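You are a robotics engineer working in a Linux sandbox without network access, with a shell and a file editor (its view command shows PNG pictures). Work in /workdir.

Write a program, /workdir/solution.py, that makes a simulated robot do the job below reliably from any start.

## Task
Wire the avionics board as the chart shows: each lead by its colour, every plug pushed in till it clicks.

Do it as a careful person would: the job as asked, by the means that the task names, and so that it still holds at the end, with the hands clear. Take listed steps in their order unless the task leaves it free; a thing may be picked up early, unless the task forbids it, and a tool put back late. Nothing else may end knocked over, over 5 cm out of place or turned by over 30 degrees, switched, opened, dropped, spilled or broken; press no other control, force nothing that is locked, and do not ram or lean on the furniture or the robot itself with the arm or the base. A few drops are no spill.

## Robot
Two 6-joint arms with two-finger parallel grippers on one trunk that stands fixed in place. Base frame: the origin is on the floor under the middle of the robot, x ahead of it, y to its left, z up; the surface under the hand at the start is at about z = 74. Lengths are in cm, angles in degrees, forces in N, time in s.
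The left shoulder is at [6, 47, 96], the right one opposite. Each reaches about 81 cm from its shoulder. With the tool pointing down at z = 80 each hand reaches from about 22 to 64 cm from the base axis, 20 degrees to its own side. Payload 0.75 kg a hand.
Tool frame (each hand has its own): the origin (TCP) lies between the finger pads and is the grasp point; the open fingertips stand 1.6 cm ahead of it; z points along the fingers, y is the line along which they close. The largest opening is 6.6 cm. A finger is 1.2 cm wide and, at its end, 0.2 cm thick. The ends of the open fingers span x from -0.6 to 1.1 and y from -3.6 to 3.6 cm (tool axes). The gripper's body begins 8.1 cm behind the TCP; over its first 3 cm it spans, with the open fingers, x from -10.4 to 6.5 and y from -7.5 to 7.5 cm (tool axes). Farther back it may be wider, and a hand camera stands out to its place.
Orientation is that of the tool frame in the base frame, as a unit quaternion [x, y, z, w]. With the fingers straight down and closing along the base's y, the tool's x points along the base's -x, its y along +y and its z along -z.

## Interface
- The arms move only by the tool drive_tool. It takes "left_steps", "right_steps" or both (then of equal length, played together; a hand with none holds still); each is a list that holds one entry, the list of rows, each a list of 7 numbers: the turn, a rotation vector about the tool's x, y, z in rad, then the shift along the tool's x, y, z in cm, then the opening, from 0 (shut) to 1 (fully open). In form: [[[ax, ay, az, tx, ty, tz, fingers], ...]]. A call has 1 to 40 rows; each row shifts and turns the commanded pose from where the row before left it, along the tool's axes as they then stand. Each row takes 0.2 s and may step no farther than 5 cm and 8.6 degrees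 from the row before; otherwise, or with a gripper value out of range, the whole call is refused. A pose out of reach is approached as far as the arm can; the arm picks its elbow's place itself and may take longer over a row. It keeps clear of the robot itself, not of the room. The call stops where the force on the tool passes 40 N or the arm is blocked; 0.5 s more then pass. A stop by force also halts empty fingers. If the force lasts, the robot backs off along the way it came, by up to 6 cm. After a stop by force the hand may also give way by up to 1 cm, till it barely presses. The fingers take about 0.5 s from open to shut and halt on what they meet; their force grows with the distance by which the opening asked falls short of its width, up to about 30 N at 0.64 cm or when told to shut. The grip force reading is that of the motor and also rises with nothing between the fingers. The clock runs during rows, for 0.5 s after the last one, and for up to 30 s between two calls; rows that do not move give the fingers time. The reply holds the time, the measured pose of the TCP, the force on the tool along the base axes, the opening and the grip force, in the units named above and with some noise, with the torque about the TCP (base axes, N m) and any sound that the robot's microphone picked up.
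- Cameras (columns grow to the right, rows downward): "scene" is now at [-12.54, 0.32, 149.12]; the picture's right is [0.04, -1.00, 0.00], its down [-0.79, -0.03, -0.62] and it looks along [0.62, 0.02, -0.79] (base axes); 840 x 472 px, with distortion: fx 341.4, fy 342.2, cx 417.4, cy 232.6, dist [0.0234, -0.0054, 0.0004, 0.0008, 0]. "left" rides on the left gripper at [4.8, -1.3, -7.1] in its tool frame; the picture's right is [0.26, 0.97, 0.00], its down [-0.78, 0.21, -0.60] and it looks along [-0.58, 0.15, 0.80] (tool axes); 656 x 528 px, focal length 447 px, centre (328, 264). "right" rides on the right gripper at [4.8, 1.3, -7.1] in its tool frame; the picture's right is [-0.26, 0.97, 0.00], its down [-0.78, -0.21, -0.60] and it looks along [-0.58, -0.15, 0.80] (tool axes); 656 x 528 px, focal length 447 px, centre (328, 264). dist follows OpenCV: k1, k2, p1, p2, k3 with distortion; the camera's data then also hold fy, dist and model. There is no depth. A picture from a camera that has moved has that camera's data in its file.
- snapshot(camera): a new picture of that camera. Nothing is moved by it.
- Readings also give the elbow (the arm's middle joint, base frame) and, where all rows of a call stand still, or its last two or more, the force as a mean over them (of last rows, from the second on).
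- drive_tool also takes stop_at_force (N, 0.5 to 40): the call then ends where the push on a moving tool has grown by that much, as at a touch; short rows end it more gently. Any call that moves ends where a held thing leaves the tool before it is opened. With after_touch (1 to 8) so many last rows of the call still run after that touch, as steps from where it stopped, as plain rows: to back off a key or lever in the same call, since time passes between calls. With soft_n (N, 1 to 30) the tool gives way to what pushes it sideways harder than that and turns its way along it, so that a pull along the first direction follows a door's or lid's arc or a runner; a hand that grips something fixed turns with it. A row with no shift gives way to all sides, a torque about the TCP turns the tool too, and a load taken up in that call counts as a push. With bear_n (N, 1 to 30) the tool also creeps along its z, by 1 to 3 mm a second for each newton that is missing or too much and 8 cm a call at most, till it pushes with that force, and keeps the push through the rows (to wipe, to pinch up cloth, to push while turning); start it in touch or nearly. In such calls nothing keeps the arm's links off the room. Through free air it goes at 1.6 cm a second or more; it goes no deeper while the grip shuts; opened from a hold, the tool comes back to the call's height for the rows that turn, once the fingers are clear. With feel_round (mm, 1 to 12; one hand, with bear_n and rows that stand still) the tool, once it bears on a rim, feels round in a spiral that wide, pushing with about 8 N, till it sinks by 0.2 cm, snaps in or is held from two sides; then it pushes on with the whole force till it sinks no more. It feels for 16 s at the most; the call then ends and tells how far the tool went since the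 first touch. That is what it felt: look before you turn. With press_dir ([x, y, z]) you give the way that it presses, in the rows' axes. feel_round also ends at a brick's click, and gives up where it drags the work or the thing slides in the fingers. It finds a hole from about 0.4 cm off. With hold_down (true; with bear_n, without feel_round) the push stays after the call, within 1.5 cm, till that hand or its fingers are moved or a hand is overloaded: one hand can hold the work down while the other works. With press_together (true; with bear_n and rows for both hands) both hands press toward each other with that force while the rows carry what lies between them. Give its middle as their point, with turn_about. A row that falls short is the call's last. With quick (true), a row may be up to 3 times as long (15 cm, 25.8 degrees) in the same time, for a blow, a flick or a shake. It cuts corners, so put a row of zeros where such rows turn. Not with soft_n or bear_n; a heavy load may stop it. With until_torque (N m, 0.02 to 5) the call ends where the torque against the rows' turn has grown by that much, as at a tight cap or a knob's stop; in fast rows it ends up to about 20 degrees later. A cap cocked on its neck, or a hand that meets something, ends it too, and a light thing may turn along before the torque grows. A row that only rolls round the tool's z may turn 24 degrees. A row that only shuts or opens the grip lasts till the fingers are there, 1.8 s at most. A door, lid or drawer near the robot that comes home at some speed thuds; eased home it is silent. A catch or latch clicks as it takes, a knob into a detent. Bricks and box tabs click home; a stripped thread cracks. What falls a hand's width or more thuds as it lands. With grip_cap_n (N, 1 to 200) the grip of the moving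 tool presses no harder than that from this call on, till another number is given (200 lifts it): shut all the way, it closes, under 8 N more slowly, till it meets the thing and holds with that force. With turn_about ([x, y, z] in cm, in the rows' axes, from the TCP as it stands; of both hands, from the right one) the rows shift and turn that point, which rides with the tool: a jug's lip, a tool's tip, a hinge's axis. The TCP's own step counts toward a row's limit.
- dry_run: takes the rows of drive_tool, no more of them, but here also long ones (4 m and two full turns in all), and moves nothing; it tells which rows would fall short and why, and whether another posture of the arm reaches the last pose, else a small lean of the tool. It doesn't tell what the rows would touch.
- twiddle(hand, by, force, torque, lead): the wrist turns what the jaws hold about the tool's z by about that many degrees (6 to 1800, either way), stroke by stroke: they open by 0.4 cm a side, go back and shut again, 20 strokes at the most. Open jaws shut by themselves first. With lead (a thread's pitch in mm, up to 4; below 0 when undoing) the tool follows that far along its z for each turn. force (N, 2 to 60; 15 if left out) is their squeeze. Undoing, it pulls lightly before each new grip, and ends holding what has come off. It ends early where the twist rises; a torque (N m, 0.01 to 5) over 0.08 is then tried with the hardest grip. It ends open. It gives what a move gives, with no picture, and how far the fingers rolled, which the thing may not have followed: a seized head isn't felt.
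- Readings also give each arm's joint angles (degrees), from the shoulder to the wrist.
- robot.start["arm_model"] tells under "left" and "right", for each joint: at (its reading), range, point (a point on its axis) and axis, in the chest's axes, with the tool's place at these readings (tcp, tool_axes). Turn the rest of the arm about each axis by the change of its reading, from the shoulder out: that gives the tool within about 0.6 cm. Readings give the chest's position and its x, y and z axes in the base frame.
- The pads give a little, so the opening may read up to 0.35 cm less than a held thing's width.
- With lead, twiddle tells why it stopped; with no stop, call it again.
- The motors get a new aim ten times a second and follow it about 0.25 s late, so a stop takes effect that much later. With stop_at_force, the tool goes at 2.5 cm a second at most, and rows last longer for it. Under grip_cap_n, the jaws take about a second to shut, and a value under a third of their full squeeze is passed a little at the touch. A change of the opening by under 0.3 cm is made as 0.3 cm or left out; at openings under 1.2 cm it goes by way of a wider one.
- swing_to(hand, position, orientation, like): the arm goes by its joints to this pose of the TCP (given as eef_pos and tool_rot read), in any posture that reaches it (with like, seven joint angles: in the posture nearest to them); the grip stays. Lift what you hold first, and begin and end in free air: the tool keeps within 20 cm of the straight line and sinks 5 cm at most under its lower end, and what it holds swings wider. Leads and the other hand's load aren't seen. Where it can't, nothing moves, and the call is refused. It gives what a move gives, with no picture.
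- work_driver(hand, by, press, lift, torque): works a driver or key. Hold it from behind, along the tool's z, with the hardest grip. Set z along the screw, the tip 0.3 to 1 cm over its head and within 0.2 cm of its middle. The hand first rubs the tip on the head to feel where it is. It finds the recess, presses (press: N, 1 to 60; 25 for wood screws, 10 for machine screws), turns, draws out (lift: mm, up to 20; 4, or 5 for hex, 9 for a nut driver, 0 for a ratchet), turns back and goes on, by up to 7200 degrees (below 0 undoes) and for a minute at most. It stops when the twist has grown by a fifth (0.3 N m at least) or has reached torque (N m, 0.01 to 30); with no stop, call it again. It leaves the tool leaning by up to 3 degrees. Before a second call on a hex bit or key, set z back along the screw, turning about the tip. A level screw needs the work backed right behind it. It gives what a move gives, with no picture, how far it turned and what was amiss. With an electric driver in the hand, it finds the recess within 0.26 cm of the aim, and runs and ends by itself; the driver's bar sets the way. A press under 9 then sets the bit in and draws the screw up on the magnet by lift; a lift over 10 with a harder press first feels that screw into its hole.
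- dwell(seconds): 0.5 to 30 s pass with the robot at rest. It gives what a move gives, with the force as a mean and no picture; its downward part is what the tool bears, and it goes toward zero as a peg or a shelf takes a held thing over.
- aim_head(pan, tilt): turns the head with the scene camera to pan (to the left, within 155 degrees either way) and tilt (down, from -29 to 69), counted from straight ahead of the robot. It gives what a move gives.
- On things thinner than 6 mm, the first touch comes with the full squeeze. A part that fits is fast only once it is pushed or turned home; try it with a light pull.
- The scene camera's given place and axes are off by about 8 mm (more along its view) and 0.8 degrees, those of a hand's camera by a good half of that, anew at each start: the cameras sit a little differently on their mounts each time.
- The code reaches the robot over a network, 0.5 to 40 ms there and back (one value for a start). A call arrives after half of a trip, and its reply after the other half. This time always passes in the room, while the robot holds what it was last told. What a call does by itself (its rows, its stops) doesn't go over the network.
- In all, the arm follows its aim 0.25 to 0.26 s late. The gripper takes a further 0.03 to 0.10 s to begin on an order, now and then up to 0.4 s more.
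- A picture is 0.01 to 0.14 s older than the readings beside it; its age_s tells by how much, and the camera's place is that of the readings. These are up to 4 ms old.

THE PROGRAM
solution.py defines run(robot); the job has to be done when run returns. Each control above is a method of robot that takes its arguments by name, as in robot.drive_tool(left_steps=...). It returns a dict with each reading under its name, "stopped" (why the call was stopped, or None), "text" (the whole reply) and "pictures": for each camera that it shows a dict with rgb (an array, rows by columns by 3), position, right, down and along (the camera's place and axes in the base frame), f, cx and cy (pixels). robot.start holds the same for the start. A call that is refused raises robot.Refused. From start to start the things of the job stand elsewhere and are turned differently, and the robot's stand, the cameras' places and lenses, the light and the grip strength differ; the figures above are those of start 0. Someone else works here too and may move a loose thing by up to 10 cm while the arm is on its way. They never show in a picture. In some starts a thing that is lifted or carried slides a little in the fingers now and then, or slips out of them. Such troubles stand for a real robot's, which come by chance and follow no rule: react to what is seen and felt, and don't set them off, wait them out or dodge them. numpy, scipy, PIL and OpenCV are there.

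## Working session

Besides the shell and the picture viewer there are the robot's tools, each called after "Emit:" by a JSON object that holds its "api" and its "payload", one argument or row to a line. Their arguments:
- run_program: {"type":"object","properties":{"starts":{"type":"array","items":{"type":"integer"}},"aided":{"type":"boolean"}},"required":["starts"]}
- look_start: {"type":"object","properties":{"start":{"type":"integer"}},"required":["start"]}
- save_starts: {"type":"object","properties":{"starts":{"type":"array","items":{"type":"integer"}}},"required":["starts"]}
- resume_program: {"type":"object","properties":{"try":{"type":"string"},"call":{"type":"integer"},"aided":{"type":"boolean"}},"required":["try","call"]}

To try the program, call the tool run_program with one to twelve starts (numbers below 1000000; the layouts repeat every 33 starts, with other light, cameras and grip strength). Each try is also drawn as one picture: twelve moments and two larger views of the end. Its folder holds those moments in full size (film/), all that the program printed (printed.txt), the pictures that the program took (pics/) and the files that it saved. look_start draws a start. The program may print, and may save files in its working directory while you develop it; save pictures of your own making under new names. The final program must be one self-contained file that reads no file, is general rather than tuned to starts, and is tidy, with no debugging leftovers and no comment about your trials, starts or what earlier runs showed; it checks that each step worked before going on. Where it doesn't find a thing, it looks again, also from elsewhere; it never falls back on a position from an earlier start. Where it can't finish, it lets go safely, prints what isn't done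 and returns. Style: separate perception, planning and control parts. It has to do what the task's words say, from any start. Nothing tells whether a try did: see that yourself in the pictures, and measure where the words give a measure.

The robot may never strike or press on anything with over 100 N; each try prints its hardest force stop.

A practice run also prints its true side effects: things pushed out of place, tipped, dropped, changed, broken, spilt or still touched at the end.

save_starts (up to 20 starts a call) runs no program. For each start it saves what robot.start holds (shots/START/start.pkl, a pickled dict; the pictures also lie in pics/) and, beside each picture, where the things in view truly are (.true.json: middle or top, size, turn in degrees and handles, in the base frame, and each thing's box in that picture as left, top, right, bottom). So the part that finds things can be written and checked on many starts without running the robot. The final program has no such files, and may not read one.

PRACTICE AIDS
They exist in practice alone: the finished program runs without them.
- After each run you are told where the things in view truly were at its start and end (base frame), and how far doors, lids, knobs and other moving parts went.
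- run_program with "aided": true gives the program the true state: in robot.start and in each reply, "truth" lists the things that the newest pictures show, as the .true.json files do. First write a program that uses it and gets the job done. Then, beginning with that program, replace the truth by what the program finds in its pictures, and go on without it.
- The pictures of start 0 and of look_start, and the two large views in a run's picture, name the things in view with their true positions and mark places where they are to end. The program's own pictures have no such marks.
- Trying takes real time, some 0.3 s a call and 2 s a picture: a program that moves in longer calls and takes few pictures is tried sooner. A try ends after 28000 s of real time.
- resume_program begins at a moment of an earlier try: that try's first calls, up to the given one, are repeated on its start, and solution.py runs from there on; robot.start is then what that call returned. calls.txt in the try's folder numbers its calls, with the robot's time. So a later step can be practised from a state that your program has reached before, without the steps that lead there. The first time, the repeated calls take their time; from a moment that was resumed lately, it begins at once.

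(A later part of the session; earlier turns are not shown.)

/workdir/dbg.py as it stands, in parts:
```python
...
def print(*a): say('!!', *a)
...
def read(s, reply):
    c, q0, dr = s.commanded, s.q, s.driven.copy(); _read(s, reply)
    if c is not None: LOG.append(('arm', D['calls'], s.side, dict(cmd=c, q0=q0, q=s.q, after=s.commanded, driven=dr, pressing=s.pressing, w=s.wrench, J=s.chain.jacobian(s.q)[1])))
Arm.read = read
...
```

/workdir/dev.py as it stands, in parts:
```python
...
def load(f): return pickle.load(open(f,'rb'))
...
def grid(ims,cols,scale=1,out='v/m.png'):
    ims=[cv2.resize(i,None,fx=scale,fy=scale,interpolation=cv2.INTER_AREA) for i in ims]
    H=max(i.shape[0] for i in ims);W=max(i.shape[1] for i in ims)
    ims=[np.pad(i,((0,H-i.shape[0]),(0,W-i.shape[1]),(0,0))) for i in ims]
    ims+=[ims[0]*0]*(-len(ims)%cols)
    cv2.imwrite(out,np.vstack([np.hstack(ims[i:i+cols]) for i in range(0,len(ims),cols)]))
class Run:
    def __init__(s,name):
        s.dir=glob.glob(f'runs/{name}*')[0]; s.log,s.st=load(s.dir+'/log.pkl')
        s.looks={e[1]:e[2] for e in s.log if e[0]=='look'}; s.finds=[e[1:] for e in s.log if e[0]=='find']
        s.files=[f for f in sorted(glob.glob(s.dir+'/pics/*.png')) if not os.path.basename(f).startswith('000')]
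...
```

```bash
cd /workdir; for s in 13 6 23; do echo "== $s"; grep "PLUG_IN\|press\|settled\|>>\|sockets\|hold" runs/013_start$s/dbg.txt | cut -c7-170; done
```

```text
== 13
c47   hold right True [-0.11 -0.    1.19] slant 48 gap 1.6
c58   hold left True [ 0.04 -0.    1.09] slant 50 gap 0.9
c58 PLUG_IN purple right TILT SENSOR
c61   hold right True [-0.12 -0.    1.2 ] slant 51 gap 1.6
c61   pic 27 right sockets 1 shift [0. 0. 0.]
c62   settled 1 [0.04 0.07 0.05] az 1 q [ 64.  26. 130. -94.  45. 149.]
c64   press 4 from [ 0.01 -0.07 -0.16] tip [ 0.02 -0.06 -0.24] turn [ 0.2  0.1 -0.4] F [ 0.4 -0.5  6.4] gap 1.6
c65   press 9 tip [ 0.02 -0.03 -0.39] turn [0.2 0.1 0.7] F [ 2.3  2.1 11.4] gap 1.6
c66   press 15 tip [-0.02 -0.05 -0.5 ] turn [0.1 0.3 0.1] F [ 4.9  3.1 14.7] gap 1.6
c67   press 21 tip [-0.03 -0.06 -0.54] turn [0.1 0.3 0.6] F [ 5.2  4.5 18.4] gap 1.6
c68 >> heard: snap
c68   press 27 tip [-0.13 -0.12 -0.93] turn [ 0.2  0.6 -0.1] F [ 8.3  6.5 17.6] gap 1.6
c74 PLUG_IN purple left SENSOR
c77   hold left True [ 0.05 -0.    1.09] slant 50 gap 0.9
c77   pic 30 left sockets 1 shift [ 0.01 -0.02  0.06]
c80   settled 3 [-0.04  0.01 -0.  ] az -90 q [ 49.  54.  67.  61.  35. -92.]
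c82   press 4 from [ 0.22 -0.14  0.17] tip [ 0.    0.02 -0.21] turn [-0.1 -0.   0. ] F [ 1.8 -1.4  6.6] gap 0.9
c83   press 9 tip [ 0.    0.01 -0.25] turn [-0.1  0.1 -0.2] F [ 2.5 -3.5 10.5] gap 0.9
c84   press 15 tip [-0.02 -0.01 -0.44] turn [-0.   0.2  0.5] F [ 4.6 -6.2 13.2] gap 0.9
c85   press 21 tip [-0.02  0.01 -0.51] turn [-0.   0.2  0.5] F [ 5.9 -8.4 17.4] gap 0.9
c86 >> heard: snap
c86   press 27 tip [ 0.    0.13 -0.93] turn [-0.1  0.5  0.3] F [  6.  -10.4  22.3] gap 0.9
== 6
c12   pic 7 left sockets 0 shift [0. 0. 0.]
c46   hold right True [-0.03 -0.    1.08] slant 49 gap 1.04
c56   hold left True [0.21 0.01 0.69] slant 49 gap 1.04
c56 PLUG_IN red right 6 V
c59   hold right True [-0.01 -0.    1.1 ] slant 49 gap 1.04
c59   pic 27 right sockets 1 shift [-0.01 -0.03 -0.04]
c63   settled 4 [0.1  0.12 0.02] az 90 q [  47.   28.  122.  103.   32. -137.]
c65   press 4 from [0.   0.14 0.01] tip [-0.01  0.1  -0.03] turn [ 0.  -0.2 -0.2] F [1.5 6.7 3.9] gap 1.04
c66   press 9 tip [ 0.    0.09 -0.06] turn [-0.2 -0.2 -0.3] F [2.3 5.9 9.3] gap 1.04
c67   press 15 tip [-0.01  0.07 -0.15] turn [-0.1 -0.1 -0.3] F [ 3.   8.3 12.6] gap 1.04
c70   hold right True [-0.01 -0.    1.1 ] slant 49 gap 1.04
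c70   pic 28 right sockets 1 shift [-0.01  0.02  0.02]
c72   settled 2 [ 0.04 -0.08 -0.09] az 90 q [  47.   28.  122.  102.   32. -137.]
c74   press 4 from [ 0.04  0.02 -0.05] tip [ 0.02  0.   -0.18] turn [ 0.1 -0.1 -0.2] F [0.6 2.8 5.9] gap 1.04
c75   press 9 tip [-0.01 -0.04 -0.21] turn [-0.1  0.1 -0.2] F [2.9 5.8 7.5] gap 1.04
c76   press 15 tip [ 0.01 -0.04 -0.44] turn [ 0.1  0.2 -0.5] F [ 4.5  8.2 10.3] gap 1.04
c77   press 21 tip [ 0.02 -0.11 -0.57] turn [ 0.1  0.3 -0.3] F [ 3.4  7.7 15.2] gap 1.04
c78 >> heard: snap
c78   press 27 tip [ 0.01 -0.27 -0.98] turn [ 0.   0.5 -0.4] F [ 5.8  8.4 19.1] gap 1.04
c84 PLUG_IN red left SERVO V
c87   hold left True [0.2  0.01 0.71] slant 49 gap 1.04
c87   pic 31 left sockets 1 shift [ 0.03 -0.02  0.03]
c91   settled 4 [ 0.09 -0.11  0.05] az -100 q [  47.   44.   88.   72.   40. -108.]
c93   press 4 from [ 0.12  0.03 -0.05] tip [ 0.01 -0.02 -0.14] turn [-0.1  0.   0.2] F [ 1.1 -3.1  4.5] gap 1.04
c94   press 9 tip [-0.01 -0.02 -0.15] turn [ 0.2 -0.1  0.3] F [ 1.  -3.9  9.9] gap 1.04
c95   press 15 tip [-0.02 -0.03 -0.17] turn [ 0.1 -0.   0.3] F [ 1.4 -4.4 15.5] gap 1.04
c98   hold left True [0.2  0.   0.69] slant 50 gap 1.04
c98   pic 32 left sockets 1 shift [-0.01  0.04  0.07]
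c100   settled 2 [ 0.08 -0.07  0.07] az -101 q [  46.   44.   88.   72.   40. -107.]
c102   press 4 from [ 0.08  0.   -0.03] tip [ 0.07  0.02 -0.18] turn [ 0.1  0.1 -0. ] F [-0.3 -2.   5.5] gap 1.04
c103   press 9 tip [ 0.05 -0.04 -0.21] turn [ 0.1 -0.1  0.4] F [ 1.2 -2.5 10.2] gap 1.04
c104   press 15 tip [ 0.01 -0.03 -0.6 ] turn [-0.3  0.4  0.1] F [ 5.2 -7.2 11.8] gap 1.04
c105   press 21 tip [ 0.02  0.04 -0.73] turn [-0.   0.2  0.7] F [ 3.8 -5.8 19. ] gap 1.04
c106 >> heard: snap
c106   press 27 tip [ 0.02  0.12 -1.14] turn [-0.1  0.3  0.4] F [ 5.3 -9.  24.2] gap 1.04
== 23
c45   hold left True [0.01 0.01 1.23] slant 49 gap 1.05
c55   hold right True [ 0.39 -0.01  0.74] slant 46 gap 1.02
c55 PLUG_IN black left 5 V
c58   hold left True [0.03 0.   1.22] slant 49 gap 1.05
c58   pic 26 left sockets 1 shift [-0.06 -0.03  0.05]
c60   settled 2 [-0.06  0.05 -0.09] az -100 q [ 46.  52.  71.  62.  44. -97.]
c62   press 4 from [-0.06  0.06 -0.17] tip [-0.01 -0.06 -0.2 ] turn [-0.2 -0.  -0.1] F [ 0.8 -1.9  6.2] gap 1.05
c63   press 9 tip [-0.03 -0.01 -0.34] turn [-0.2  0.1  0.3] F [ 4.  -7.3  7.8] gap 1.05
c64   press 15 tip [-0.03  0.04 -0.57] turn [-0.1  0.1  0.4] F [ 6.4 -9.3 11.7] gap 1.05
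c65 >> heard: snap
c65   press 21 tip [-0.05  0.14 -1.05] turn [-0.2  0.4  0.5] F [ 6.  -9.5 17.1] gap 1.05
c71 PLUG_IN black right LOGIC V
c74   hold right True [ 0.42 -0.01  0.72] slant 45 gap 1.02
c74   pic 29 right sockets 1 shift [-0.03 -0.06  0.03]
c75   settled 1 [ 0.05 -0.06 -0.01] az -40 q [ 57.  54.  64. -45.  76. 115.]
c77   press 4 from [ 0.08 -0.06 -0.13] tip [ 0.06 -0.08 -0.26] turn [ 0.2 -0.1  0.1] F [ 0.2 -2.4  5.6] gap 1.02
c78   press 9 tip [ 0.07 -0.08 -0.49] turn [0.  0.3 0.2] F [3.8 2.5 7.9] gap 1.02
c79   press 15 tip [ 0.05 -0.11 -0.66] turn [0.2 0.2 0.3] F [ 5.2  3.7 14.9] gap 1.05
c80 >> heard: snap
c80   press 21 tip [ 0.02 -0.12 -1.07] turn [0.3 0.3 0.4] F [ 6.4  3.9 18. ] gap 1.05
```

```bash
cd /workdir && for s in 1 3; do echo "== $s"; grep "PLUG_IN\|press\|settled\|sockets\|hold" runs/013_start$s/dbg.txt | cut -c7-170 | head -34; done
```

```text
== 1
c46   hold right True [ 0.09 -0.    1.25] slant 49 gap 1.03
c56   hold left True [0.25 0.   0.69] slant 49 gap 1.03
c56 PLUG_IN green left CH2
c59   hold left True [ 0.25 -0.    0.68] slant 49 gap 1.03
c59   pic 26 left sockets 1 shift [-0.07 -0.05  0.06]
c63   settled 4 [-0.2   0.17 -0.24] az -90 q [ 38.  58.  57.  55.  45. -84.]
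c65   press 4 from [ 0.19 -0.    0.21] tip [ 0.01  0.03 -0.18] turn [-0.   0.1  0.1] F [-0.3 -0.4  4.7] gap 1.03
c66   press 9 tip [-0.01  0.16 -0.51] turn [-0.   0.4  0.4] F [ 0.1 -1.6  9.1] gap 1.03
c67   press 15 tip [ 0.03  0.21 -0.79] turn [-0.2  0.3  0.2] F [ 3.5 -3.5 14.6] gap 1.03
c68   press 21 tip [ 0.06  0.23 -0.85] turn [-0.2  0.4  0.4] F [ 0.7 -1.9 19.8] gap 1.03
c69   press 27 tip [ 0.08  0.24 -0.92] turn [-0.1  0.4  0.9] F [ 6.9 -6.8 25.9] gap 1.03
c70   press 33 tip [ 0.08  0.28 -1.01] turn [-0.2  0.6  1. ] F [ 5.7 -6.7 27.4] gap 1.03
c73   hold left True [0.05 0.02 0.61] slant 47 gap 1.03
c73   pic 27 left sockets 0 shift [0. 0. 0.]
c77   settled 4 [-0.07  0.35 -0.89] az -89 q [ 39.  58.  57.  51.  45. -82.]
c79   press 4 from [-0.05  0.33 -0.63] tip [-0.01  0.3  -0.66] turn [ 0.   0.1 -0.5] F [ 8.9 -7.7 -4.2] gap 1.06
c80   press 9 tip [-0.01  0.3  -0.65] turn [0.  0.2 0.1] F [ 15.7 -12.9  -1.9] gap 1.06
c81   press 15 tip [-0.02  0.3  -0.65] turn [0.  0.3 0.3] F [ 16.4 -16.3  -0.3] gap 1.06
c82   press 21 tip [-0.02  0.3  -0.67] turn [-0.2  0.3  0.4] F [ 19.1 -17.5  -0.3] gap 1.06
c83   press 27 tip [-0.02  0.34 -0.67] turn [-0.3  0.4  0.8] F [ 22.6 -22.2   1. ] gap 1.06
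c84   press 33 tip [-0.    0.35 -0.69] turn [-0.4  0.6  1.1] F [ 24.9 -24.4   4.1] gap 1.06
c87   hold left True [ 0.18 -0.01  0.79] slant 47 gap 1.08
c87   pic 28 left sockets 0 shift [0. 0. 0.]
c91   settled 4 [-0.03 -0.33  0.59] az -90 q [ 39.  57.  56.  51.  45. -80.]
c93   press 4 from [-0.04 -0.17  0.14] tip [-0.   -0.16  0.1 ] turn [-0.  -0.4  0.1] F [ 3.9 -2.2  6.7] gap 1.03
c94   press 9 tip [ 0.01 -0.17  0.06] turn [-0.1 -0.4 -0.1] F [ 3.2 -3.6 12. ] gap 1.03
c95   press 15 tip [ 0.01 -0.13  0.04] turn [-0.2 -0.4  0.3] F [ 7.  -7.  15.3] gap 1.03
c98   hold left True [0.21 0.   0.94] slant 42 gap 1.03
c98   pic 29 left sockets 1 shift [0.03 0.01 0.02]
c100   settled 2 [0.03 0.05 0.08] az -89 q [ 40.  57.  54.  43.  46. -74.]
c102   press 4 from [ 0.14 -0.15  0.47] tip [ 0.08 -0.11 -0.01] turn [-0.1 -0.2  0.2] F [ 1.6 -1.1  5.6] gap 1.03
c103   press 9 tip [ 0.08 -0.12 -0.02] turn [-0.1 -0.3  0.2] F [ 1.6 -3.3  9.6] gap 1.03
c104   press 15 tip [ 0.09 -0.1  -0.04] turn [-0.3 -0.2  0.4] F [ 3.2 -5.  15.4] gap 1.03
c107   hold left True [0.2  0.   0.97] slant 40 gap 1.03
== 3
c46   hold right True [0.04 0.01 1.22] slant 50 gap 1.05
c59   hold left True [ 0.15 -0.    0.75] slant 49 gap 1.05
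c59 PLUG_IN blue left CH4
c62   hold left True [ 0.15 -0.    0.75] slant 48 gap 1.01
c62   pic 27 left sockets 1 shift [-0.02 -0.01  0.01]
c64   settled 2 [ 0.1   0.05 -0.06] az -90 q [ 45.  59.  54.  54.  41. -78.]
c66   press 4 from [-0.03 -0.1  -0.05] tip [ 0.   0.  -0.3] turn [-0.1  0.2  0.1] F [ 6.  -7.4  5.2] gap 1.01
c67   press 9 tip [-0.02  0.01 -0.39] turn [-0.1  0.2  0.8] F [ 4.4 -4.7  7.4] gap 1.01
c68   press 15 tip [-0.07  0.14 -0.8 ] turn [0.1 0.4 0.7] F [ 7.  -9.2 11.4] gap 1.05
c69   press 21 tip [-0.06  0.11 -0.92] turn [-0.1  0.5  0.7] F [ 4.1 -6.9 17.9] gap 1.05
c70   press 27 tip [-0.05  0.12 -0.99] turn [-0.2  0.6  1. ] F [ 5.9 -9.9 23.2] gap 1.05
c71   press 33 tip [-0.04  0.16 -1.04] turn [-0.1  0.6  1.1] F [  6.5 -11.1  28.5] gap 1.05
c74   hold left True [ 0.1  -0.01  0.79] slant 46 gap 1.05
c74   pic 28 left sockets 0 shift [0. 0. 0.]
c78   settled 4 [0.18 0.03 0.56] az -90 q [ 45.  60.  51.  48.  44. -72.]
c80   press 4 from [0.12 0.02 0.15] tip [ 0.24 -0.12  0.13] turn [-0.2 -0.6  0.3] F [-3.3  3.   9.8] gap 1.05
c81   press 9 tip [ 0.25 -0.12  0.12] turn [-0.3 -0.6  0.1] F [-0.9 -0.3 13.4] gap 1.05
c82   press 15 tip [ 0.25 -0.13  0.11] turn [-0.4 -0.7  0.4] F [ 6.1 -7.3 17.5] gap 1.05
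c85   hold left True [0.1  0.   1.03] slant 44 gap 1.05
c85   pic 29 left sockets 1 shift [-0.    0.   -0.01]
c87   settled 2 [ 0.06 -0.08  0.04] az -90 q [ 46.  60.  50.  45.  44. -70.]
c89   press 4 from [ 0.21 -0.11  0.14] tip [-0.05  0.11 -0.19] turn [0.1 0.3 0. ] F [-1.3  1.6  3. ] gap 1.05
c90   press 9 tip [-0.04  0.12 -0.43] turn [-0.1  0.4  0.5] F [ 0.9 -0.4  7.9] gap 1.05
c91   press 15 tip [-0.03  0.11 -0.78] turn [-0.1  0.5  0.7] F [ 1.9 -3.1 13.6] gap 1.05
c92   press 21 tip [-0.05  0.11 -0.86] turn [-0.   0.6  0.6] F [ 0.6 -2.2 18.5] gap 1.05
c93   press 27 tip [-0.02  0.11 -0.91] turn [-0.1  0.6  1.3] F [ 5.2 -6.2 23. ] gap 1.05
c94   press 33 tip [ 0.02  0.09 -1.05] turn [-0.2  0.6  0.9] F [  8.6 -10.7  29.7] gap 1.05
c97   hold left True [0.08 0.01 1.05] slant 42 gap 1.05
c97   pic 30 left sockets 0 shift [0. 0. 0.]
c98 PLUG_IN blue left CH4
c100 PLUG_IN blue left CH4
c101 PLUG_IN blue left CH4
```

```bash
cd /workdir && cat > t17.py <<'E'
exec(open('dev.py').read())
import matplotlib; matplotlib.use('Agg'); import matplotlib.pyplot as plt
fig,ax=plt.subplots(2,6,figsize=(18,8)); A=[];B=[]; FR=[]
for d in sorted(glob.glob(f'runs/{sys.argv[1]}*')):
    log,st=load(d+'/log.pkl'); seq=[]
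    for e in log:
        if e[0]!='arm': continue
        v=e[3]; tau=-(v['J']*np.array([.01]*3+[1]*3)[:,None]).T@v['w']; lag=np.degrees(v['cmd']-v['q'])
        if v['pressing'] and abs(v['w'][:3]).max()>3: A.append(lag);B.append(tau)
        elif not v['pressing'] and abs(v['driven']).any(): FR.append((lag,v['driven'],np.degrees(v['q']-v['q0']),tau))
A,B=np.array(A),np.array(B); L,Dr,M,T=map(np.array,zip(*FR))
for j in range(6):
    ax[0,j].plot(B[:,j],A[:,j],'.'); ax[0,j].grid(); ax[0,j].set_title(f'j{j} lag vs tau')
    k=Dr[:,j]!=0; ax[1,j].scatter(np.sign(M[k,j])*np.log10(1+10*abs(M[k,j])),L[k,j],c=Dr[k,j],s=6,cmap='coolwarm'); ax[1,j].set_ylim(-2,2); ax[1,j].grid()
plt.tight_layout(); plt.savefig('v/m.png',dpi=80)
E
python t17.py 013
```

```text
Traceback (most recent call last):
  File "/workdir/t17.py", line 2, in <module>
    import matplotlib; matplotlib.use('Agg'); import matplotlib.pyplot as plt
    ^^^^^^^^^^^^^^^^^
ModuleNotFoundError: No module named 'matplotlib'
```

View /workdir/v/m.png

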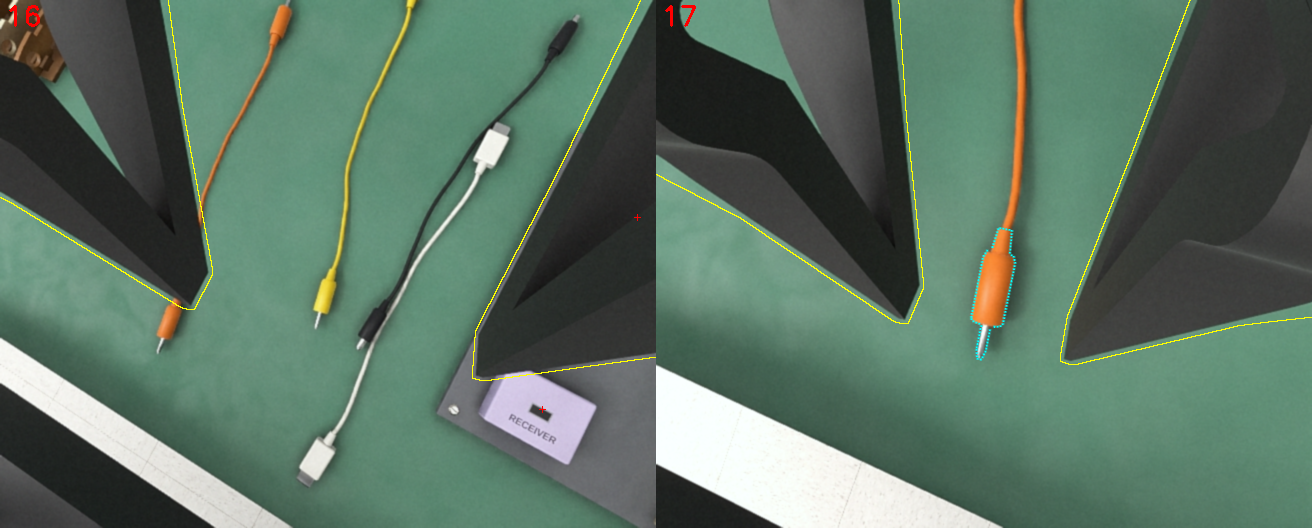

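```bash
cd /workdir && cat >> dev.py <<'E'
def scatter(x,y,c=None,title='',W=250,H=300,ylim=None):
    im=np.full((H,W,3),255,'u1'); x0,x1=x.min(),x.max(); y0,y1=ylim or (y.min(),y.max())
    X=lambda v:int(10+(v-x0)/(x1-x0+1e-9)*(W-20)); Y=lambda v:int(H-10-(v-y0)/(y1-y0+1e-9)*(H-35))
    cv2.line(im,(X(0),0),(X(0),H),(180,)*3); cv2.line(im,(0,Y(0)),(W,Y(0)),(180,)*3)
    for i in range(len(x)): cv2.circle(im,(X(x[i]),Y(y[i])),1,(0,0,0) if c is None else (0,0,255) if c[i]>0 else (255,0,0),-1)
    cv2.putText(im,f'{title} x{x0:.1f}..{x1:.1f} y{y0:.1f}..{y1:.1f}',(2,14),0,.42,(0,90,0)); cv2.rectangle(im,(0,0),(W-1,H-1),(0,0,0)); return im
E
python - <<'E'
s=open('t17.py').read()
s=s.replace("import matplotlib; matplotlib.use('Agg'); import matplotlib.pyplot as plt\nfig,ax=plt.subplots(2,6,figsize=(18,8)); ","")
s=s[:s.index('for j in range(6)')]+'''ims=[scatter(B[:,j],A[:,j],title=f'j{j}') for j in range(6)]
for j in range(6):
    k=Dr[:,j]!=0; ims.append(scatter(np.sign(M[k,j])*np.log10(1+10*abs(M[k,j])),L[k,j],Dr[k,j],f'j{j}',ylim=(-2,2)))
    X=np.c_[B[:,j],np.sign(B[:,j]),np.ones(len(B))]; w=np.ones(len(B))
    for _ in range(8): c=np.linalg.lstsq(X*w[:,None],A[:,j]*w,rcond=None)[0]; r=A[:,j]-X@c; w=1/np.sqrt(1+(r/.3)**2)
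    s=k&(abs(M[:,j])<2); print(j,'K %.2f'%(1/c[0]),c,'res',np.median(abs(r)).round(2),'small moves: fwd',np.percentile(L[s&(Dr[:,j]>0),j],[16,50,84]),'back',np.percentile(L[s&(Dr[:,j]<0),j],[16,50,84]))
grid(ims,6)
'''
open('t17.py','w').write(s)
E
python t17.py 013
```

```text
0 K 11.31 [0.09 0.02 0.07] res 0.11 small moves: fwd [0.04 0.22 0.35] back [-0.32 -0.14  0.02]
1 K 4.40 [ 0.23 -0.32  0.17] res 0.16 small moves: fwd [0.26 0.48 0.68] back [-1.76 -1.19 -0.95]
2 K 5.29 [ 0.19 -0.3   0.32] res 0.17 small moves: fwd [0.13 0.36 0.59] back [-0.61 -0.34 -0.06]
3 K 1.24 [ 0.81  0.11 -0.08] res 0.2 small moves: fwd [-0.12  0.2   0.5 ] back [-0.7  -0.25  0.1 ]
4 K 2.89 [ 0.35  0.06 -0.04] res 0.18 small moves: fwd [-0.04  0.23  0.52] back [-0.47 -0.26  0.03]
5 K 0.26 [3.81 0.14 0.16] res 0.29 small moves: fwd [-0.11  0.25  0.78] back [-0.51 -0.11  0.17]
```

View /workdir/v/m.png

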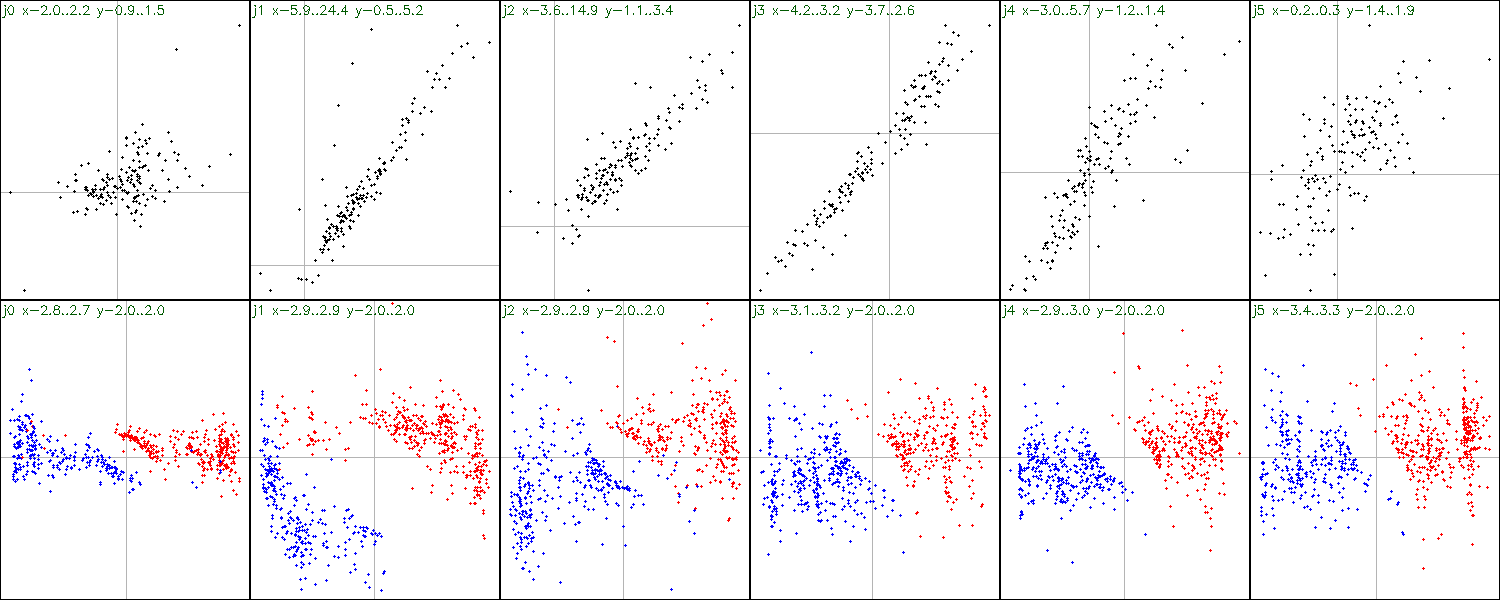

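```bash
cd /workdir && grep "PLUG_IN\|press\|settled\|sockets\|hold" runs/013_start5/dbg.txt | cut -c7-170 | head -16; echo; grep -v "press\|settled" runs/013_start19/dbg.txt | cut -c7-190 | sed -n 2,22p; grep -B8 -A2 "c121 !!" runs/013_start19/dbg.txt | cut -c7-170; echo; grep -A30 PASS_FREE runs/013_start4/dbg.txt | cut -c7-170 | head -14;  grep -A30 PASS_FREE runs/013_start12/dbg.txt | cut -c7-170 | head -20
```

```text
c10   pic 6 left sockets 0 shift [0. 0. 0.]
c22   pic 12 right sockets 0 shift [0. 0. 0.]
c46   hold right True [-0.3  -0.01  1.27] slant 50 gap 1.59
c56   hold left True [0.36 0.01 0.8 ] slant 48 gap 0.88
c56 PLUG_IN purple right TILT SENSOR
c60   hold right True [-0.24 -0.    1.2 ] slant 51 gap 1.59
c60   pic 26 right sockets 1 shift [ 0.01 -0.26 -0.03]
c63   settled 3 [ 0.01 -0.01  0.01] az 0 q [ 57.  29. 123. -99.  42. 146.]
c65   press 4 from [-0.03 -0.13 -0.1 ] tip [ 0.07 -0.14 -0.14] turn [ 0.2 -0.2  0.2] F [2.6 1.1 5.2] gap 1.59
c66   press 9 tip [ 0.05 -0.13 -0.22] turn [ 0.  -0.2 -0.1] F [6.4 3.4 8.1] gap 1.59
c67   press 15 tip [ 0.06 -0.11 -0.29] turn [ 0.  -0.1  0.4] F [ 7.6  4.8 12.5] gap 1.59
c70   hold right True [-0.34 -0.01  1.31] slant 50 gap 1.59
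c70   pic 27 right sockets 0 shift [0. 0. 0.]
c74   settled 4 [0.01 0.06 0.17] az 0 q [ 57.  29. 123. -98.  42. 145.]
c76   press 4 from [0.05 0.15 0.13] tip [ 0.04  0.03 -0.15] turn [-0.1 -0.1  0.1] F [3.  2.5 7.2] gap 1.59
c77   press 9 tip [ 0.05 -0.02 -0.14] turn [-0.1 -0.1  0.2] F [ 6.4  4.2 10.8] gap 1.59

c33   pic 17 lying ([39.0, -42.2], 179, 1.0, 0.0)
c35   pic 18 lying ([38.9, -42.3], 178, 1.0, 0.0) ([66.2, -43.0], -3, 0.87, 0.0)
c35 TAKE_FROM_TABLE blue right
c37   pic 19 mark 0.96 at [ 38.91 -42.21  74.56] moved [-0.07  0.03  0.03] tilt 88  err [ 0.16  0.   -0.05] 90
c39   pic 20 mark 0.94 at [ 38.92 -42.19  74.58] moved [0.   0.02 0.01] tilt 88  err [ 0.17  0.02 -0.03] 90
c44   closed right 1.05 grip [-0.07 -0.01  1.3 ] slant 50 az 179 
c46   pic 21 mark 0.94 at [ 38.92 -42.19  80.78] moved [ 0.1   0.   -0.01] tilt 89  err [ 0.17  0.12 -0.02] 90
c46   hold right True [-0.15  0.    1.24] slant 48 gap 1.05
c46 PLAN blue
c46   plan 1.1 left CH4 {'left': 'plug', 'right': 'plug'}
c46 PASS_FREE_END blue right plug
c47 >> stopped in row 9 (right hand): the held thing left the tool; the commanded pose is now the measured one
c47 !! blue lead: a move was stopped: stopped in row 9 (right hand): the held thing left the tool; the commanded pose is now the measured one
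c47 RECOVER blue
c47 !! blue lead: the lead has slipped from the right hand
c47 RECOVER blue
c48   pic 17 lying ([39.0, -42.2], 179, 1.0, 0.0)
c48   pic 18 lying ([38.9, -42.3], 178, 1.0, 0.0) ([66.2, -43.0], -3, 0.87, 0.0)
c48 TAKE_FROM_TABLE blue right
c50   pic 22 NO blue expected [ 38.99 -42.23  74.53]
c50 !! blue lead: the plug isn't where it was
c112   settled 4 [-0.01  0.1   0.14] az -30 q [ 57.  61.  48. -39.  34.  55.]
c114   press 4 from [ 0.19 -0.34  0.85] tip [-0.04  0.08 -0.14] turn [-0.   0.5  0. ] F [ 1.1 -1.2  4.6] gap 1.05
c115   press 9 tip [-0.05  0.12 -0.72] turn [ 0.2  0.3 -0.2] F [ 4.  -6.   4.4] gap 1.05
c116   press 15 tip [-0.08  0.13 -0.83] turn [ 0.1  0.4 -0.8] F [ 0.3  0.8 17.9] gap 1.05
c117   press 21 tip [-0.1   0.16 -0.86] turn [-0.   0.4 -0.5] F [ 2.2 -4.6 21. ] gap 1.05
c118   press 27 tip [-0.25  0.28 -1.26] turn [ 0.2  0.9 -0.5] F [ 3.7 -3.8 21.6] gap 1.08
c119   press 33 tip [-0.57  0.47 -2.16] turn [-0.1  1.5  0.2] F [-0.4 -2.3 34.8] gap 1.05
c121 >> stopped in row 2 (left hand): the held thing left the tool; the commanded pose is now the measured one
c121 !! blue lead: a move was stopped: stopped in row 2 (left hand): the held thing left the tool; the commanded pose is now the measured one
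c121 RECOVER blue
c125   pic 38 after let go

c46 PASS_FREE_END white left plug
c48 >> heard: thud, thud
c50   pic 23 mark 0.70 at [32.39 -0.94 91.53] moved [-1.66  1.18 -0.41] tilt 3 roll 11 err [-0.61  0.16  0.03] 4
c52   pic 24 mark 0.92 at [32.44 -0.9  91.49] moved [ 0.04  0.04 -0.04] tilt 3 roll 5 err [-0.56  0.3  -0.11] 4
c54   pic 25 mark 0.86 at [32.51 -1.06 91.52] moved [ 0.07 -0.16  0.03] tilt 3 roll 2 err [-0.59  0.14 -0.08] 4
c57   closed right 1.6 grip [0.05 0.   0.98] slant 50 az 125 
c58   pic 26 mark 0.97 at [32.54 -1.07 91.52] moved [ 0.01 -0.03 -0.01] tilt 3 roll 0 err [-0.56  0.13 -0.08] 4
c58   hold right True [0.09 0.01 0.96] slant 49 gap 1.6
c58 PLAN white
c58   plan 0.2 left RECEIVER {'left': 'plug', 'right': 'plug'}
c58 PLUG_IN white left RECEIVER
c62   pic 27 NO white expected [30.3  10.99 80.16]
c62   pic 27 NO white expected [30.3  10.99 80.16]
c62   hold left False [-0.1  -0.03  1.25] slant 52 gap 1.6
c45 PASS_FREE_END white left plug
c49   pic 22 NO white expected [34.81 -4.93 92.04]
c49 !! white lead: the hanging plug is not to be seen
c49 RECOVER white
c51 PLAN white
c51   plan 1.3 right RADIO {'right': 'plug', 'left': 'plug'}
c51 PASS_FREE_END white left plug
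c53   pic 23 mark 0.77 at [33.9  -4.39 91.82] moved [-0.96  0.66 -0.32] tilt 2 roll 12 err [0.9  0.11 0.22] 2
c55   pic 24 mark 0.88 at [33.76 -4.34 91.66] moved [-0.14  0.05 -0.16] tilt 2 roll -6 err [0.76 0.16 0.06] 2
c57   pic 25 mark 0.72 at [33.77 -4.34 91.71] moved [0.01 0.   0.05] tilt 2 roll -2 err [0.77 0.16 0.11] 2
c59   closed right 1.8 grip [0.17 0.   0.89] slant 50 az 136 
c60   pic 26 mark 0.65 at [33.8  -4.33 91.74] moved [-0.   -0.01  0.04] tilt 2 roll -0 err [0.7  0.07 0.14] 2
c60   hold right True [0.14 0.01 0.85] slant 50 gap 1.8
c60 PLAN white
c60   plan 0.3 left RECEIVER {'left': 'plug', 'right': 'plug'}
c60 PLUG_IN white left RECEIVER
c63   pic 27 NO white expected [36.57  1.18 80.25]
c63   pic 27 NO white expected [36.57  1.18 80.25]
c63   hold left False [-0.13  0.01  1.19] slant 47 gap 1.59
c63 !! white lead: the plug is not to be seen in the fingers
```

```bash
cd /workdir; ls; wc -l src/*.py *.py; cat build.sh
```

```text
__pycache__
build.sh
cal17.pkl
dbg.py
dbg.txt
dev.py
ex_am.py
ex_base.py
ex_base2.py
ex_base3.py
exp.py
fake.py
k.pkl
keys.py
lab1.py
log.pkl
mont.py
pics
runs
sfm.pkl
sfm.py
shots
show.py
solution.py
src
src_v1
start0
t1.py
t10.py
t11.py
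t12.py
t13.py
t14.py
t15.py
t16.py
t17.py
t2.py
t3.py
t4.py
t5.py
t6.py
t7.py
t8.py
t9.py
v
    11 src/0_head.py
   162 src/a_geometry.py
   101 src/b_models.py
   147 src/c_picture.py
   177 src/d_plugs.py
   205 src/e_board.py
   146 src/f_planning.py
   165 src/g_control.py
   430 src/h_skills.py
   151 src/i_job.py
    96 dbg.py
    43 dev.py
     2 ex_am.py
    32 ex_base.py
    45 ex_base2.py
    18 ex_base3.py
    13 exp.py
    29 fake.py
     2 keys.py
    19 lab1.py
    15 mont.py
    59 sfm.py
     2 show.py
  1806 solution.py
    17 t1.py
     8 t10.py
    21 t11.py
    23 t12.py
     8 t13.py
    32 t14.py
     3 t15.py
     6 t16.py
    17 t17.py
    16 t2.py
    14 t3.py
    32 t4.py
    30 t5.py
    32 t6.py
    20 t7.py
    57 t8.py
     9 t9.py
  4221 total
#!/bin/bash
# build.sh [extra files]: concatenates the sources into solution.py
cd /workdir; cat src/[0a-y]_*.py "$@" > solution.py; python -m py_compile solution.py
```

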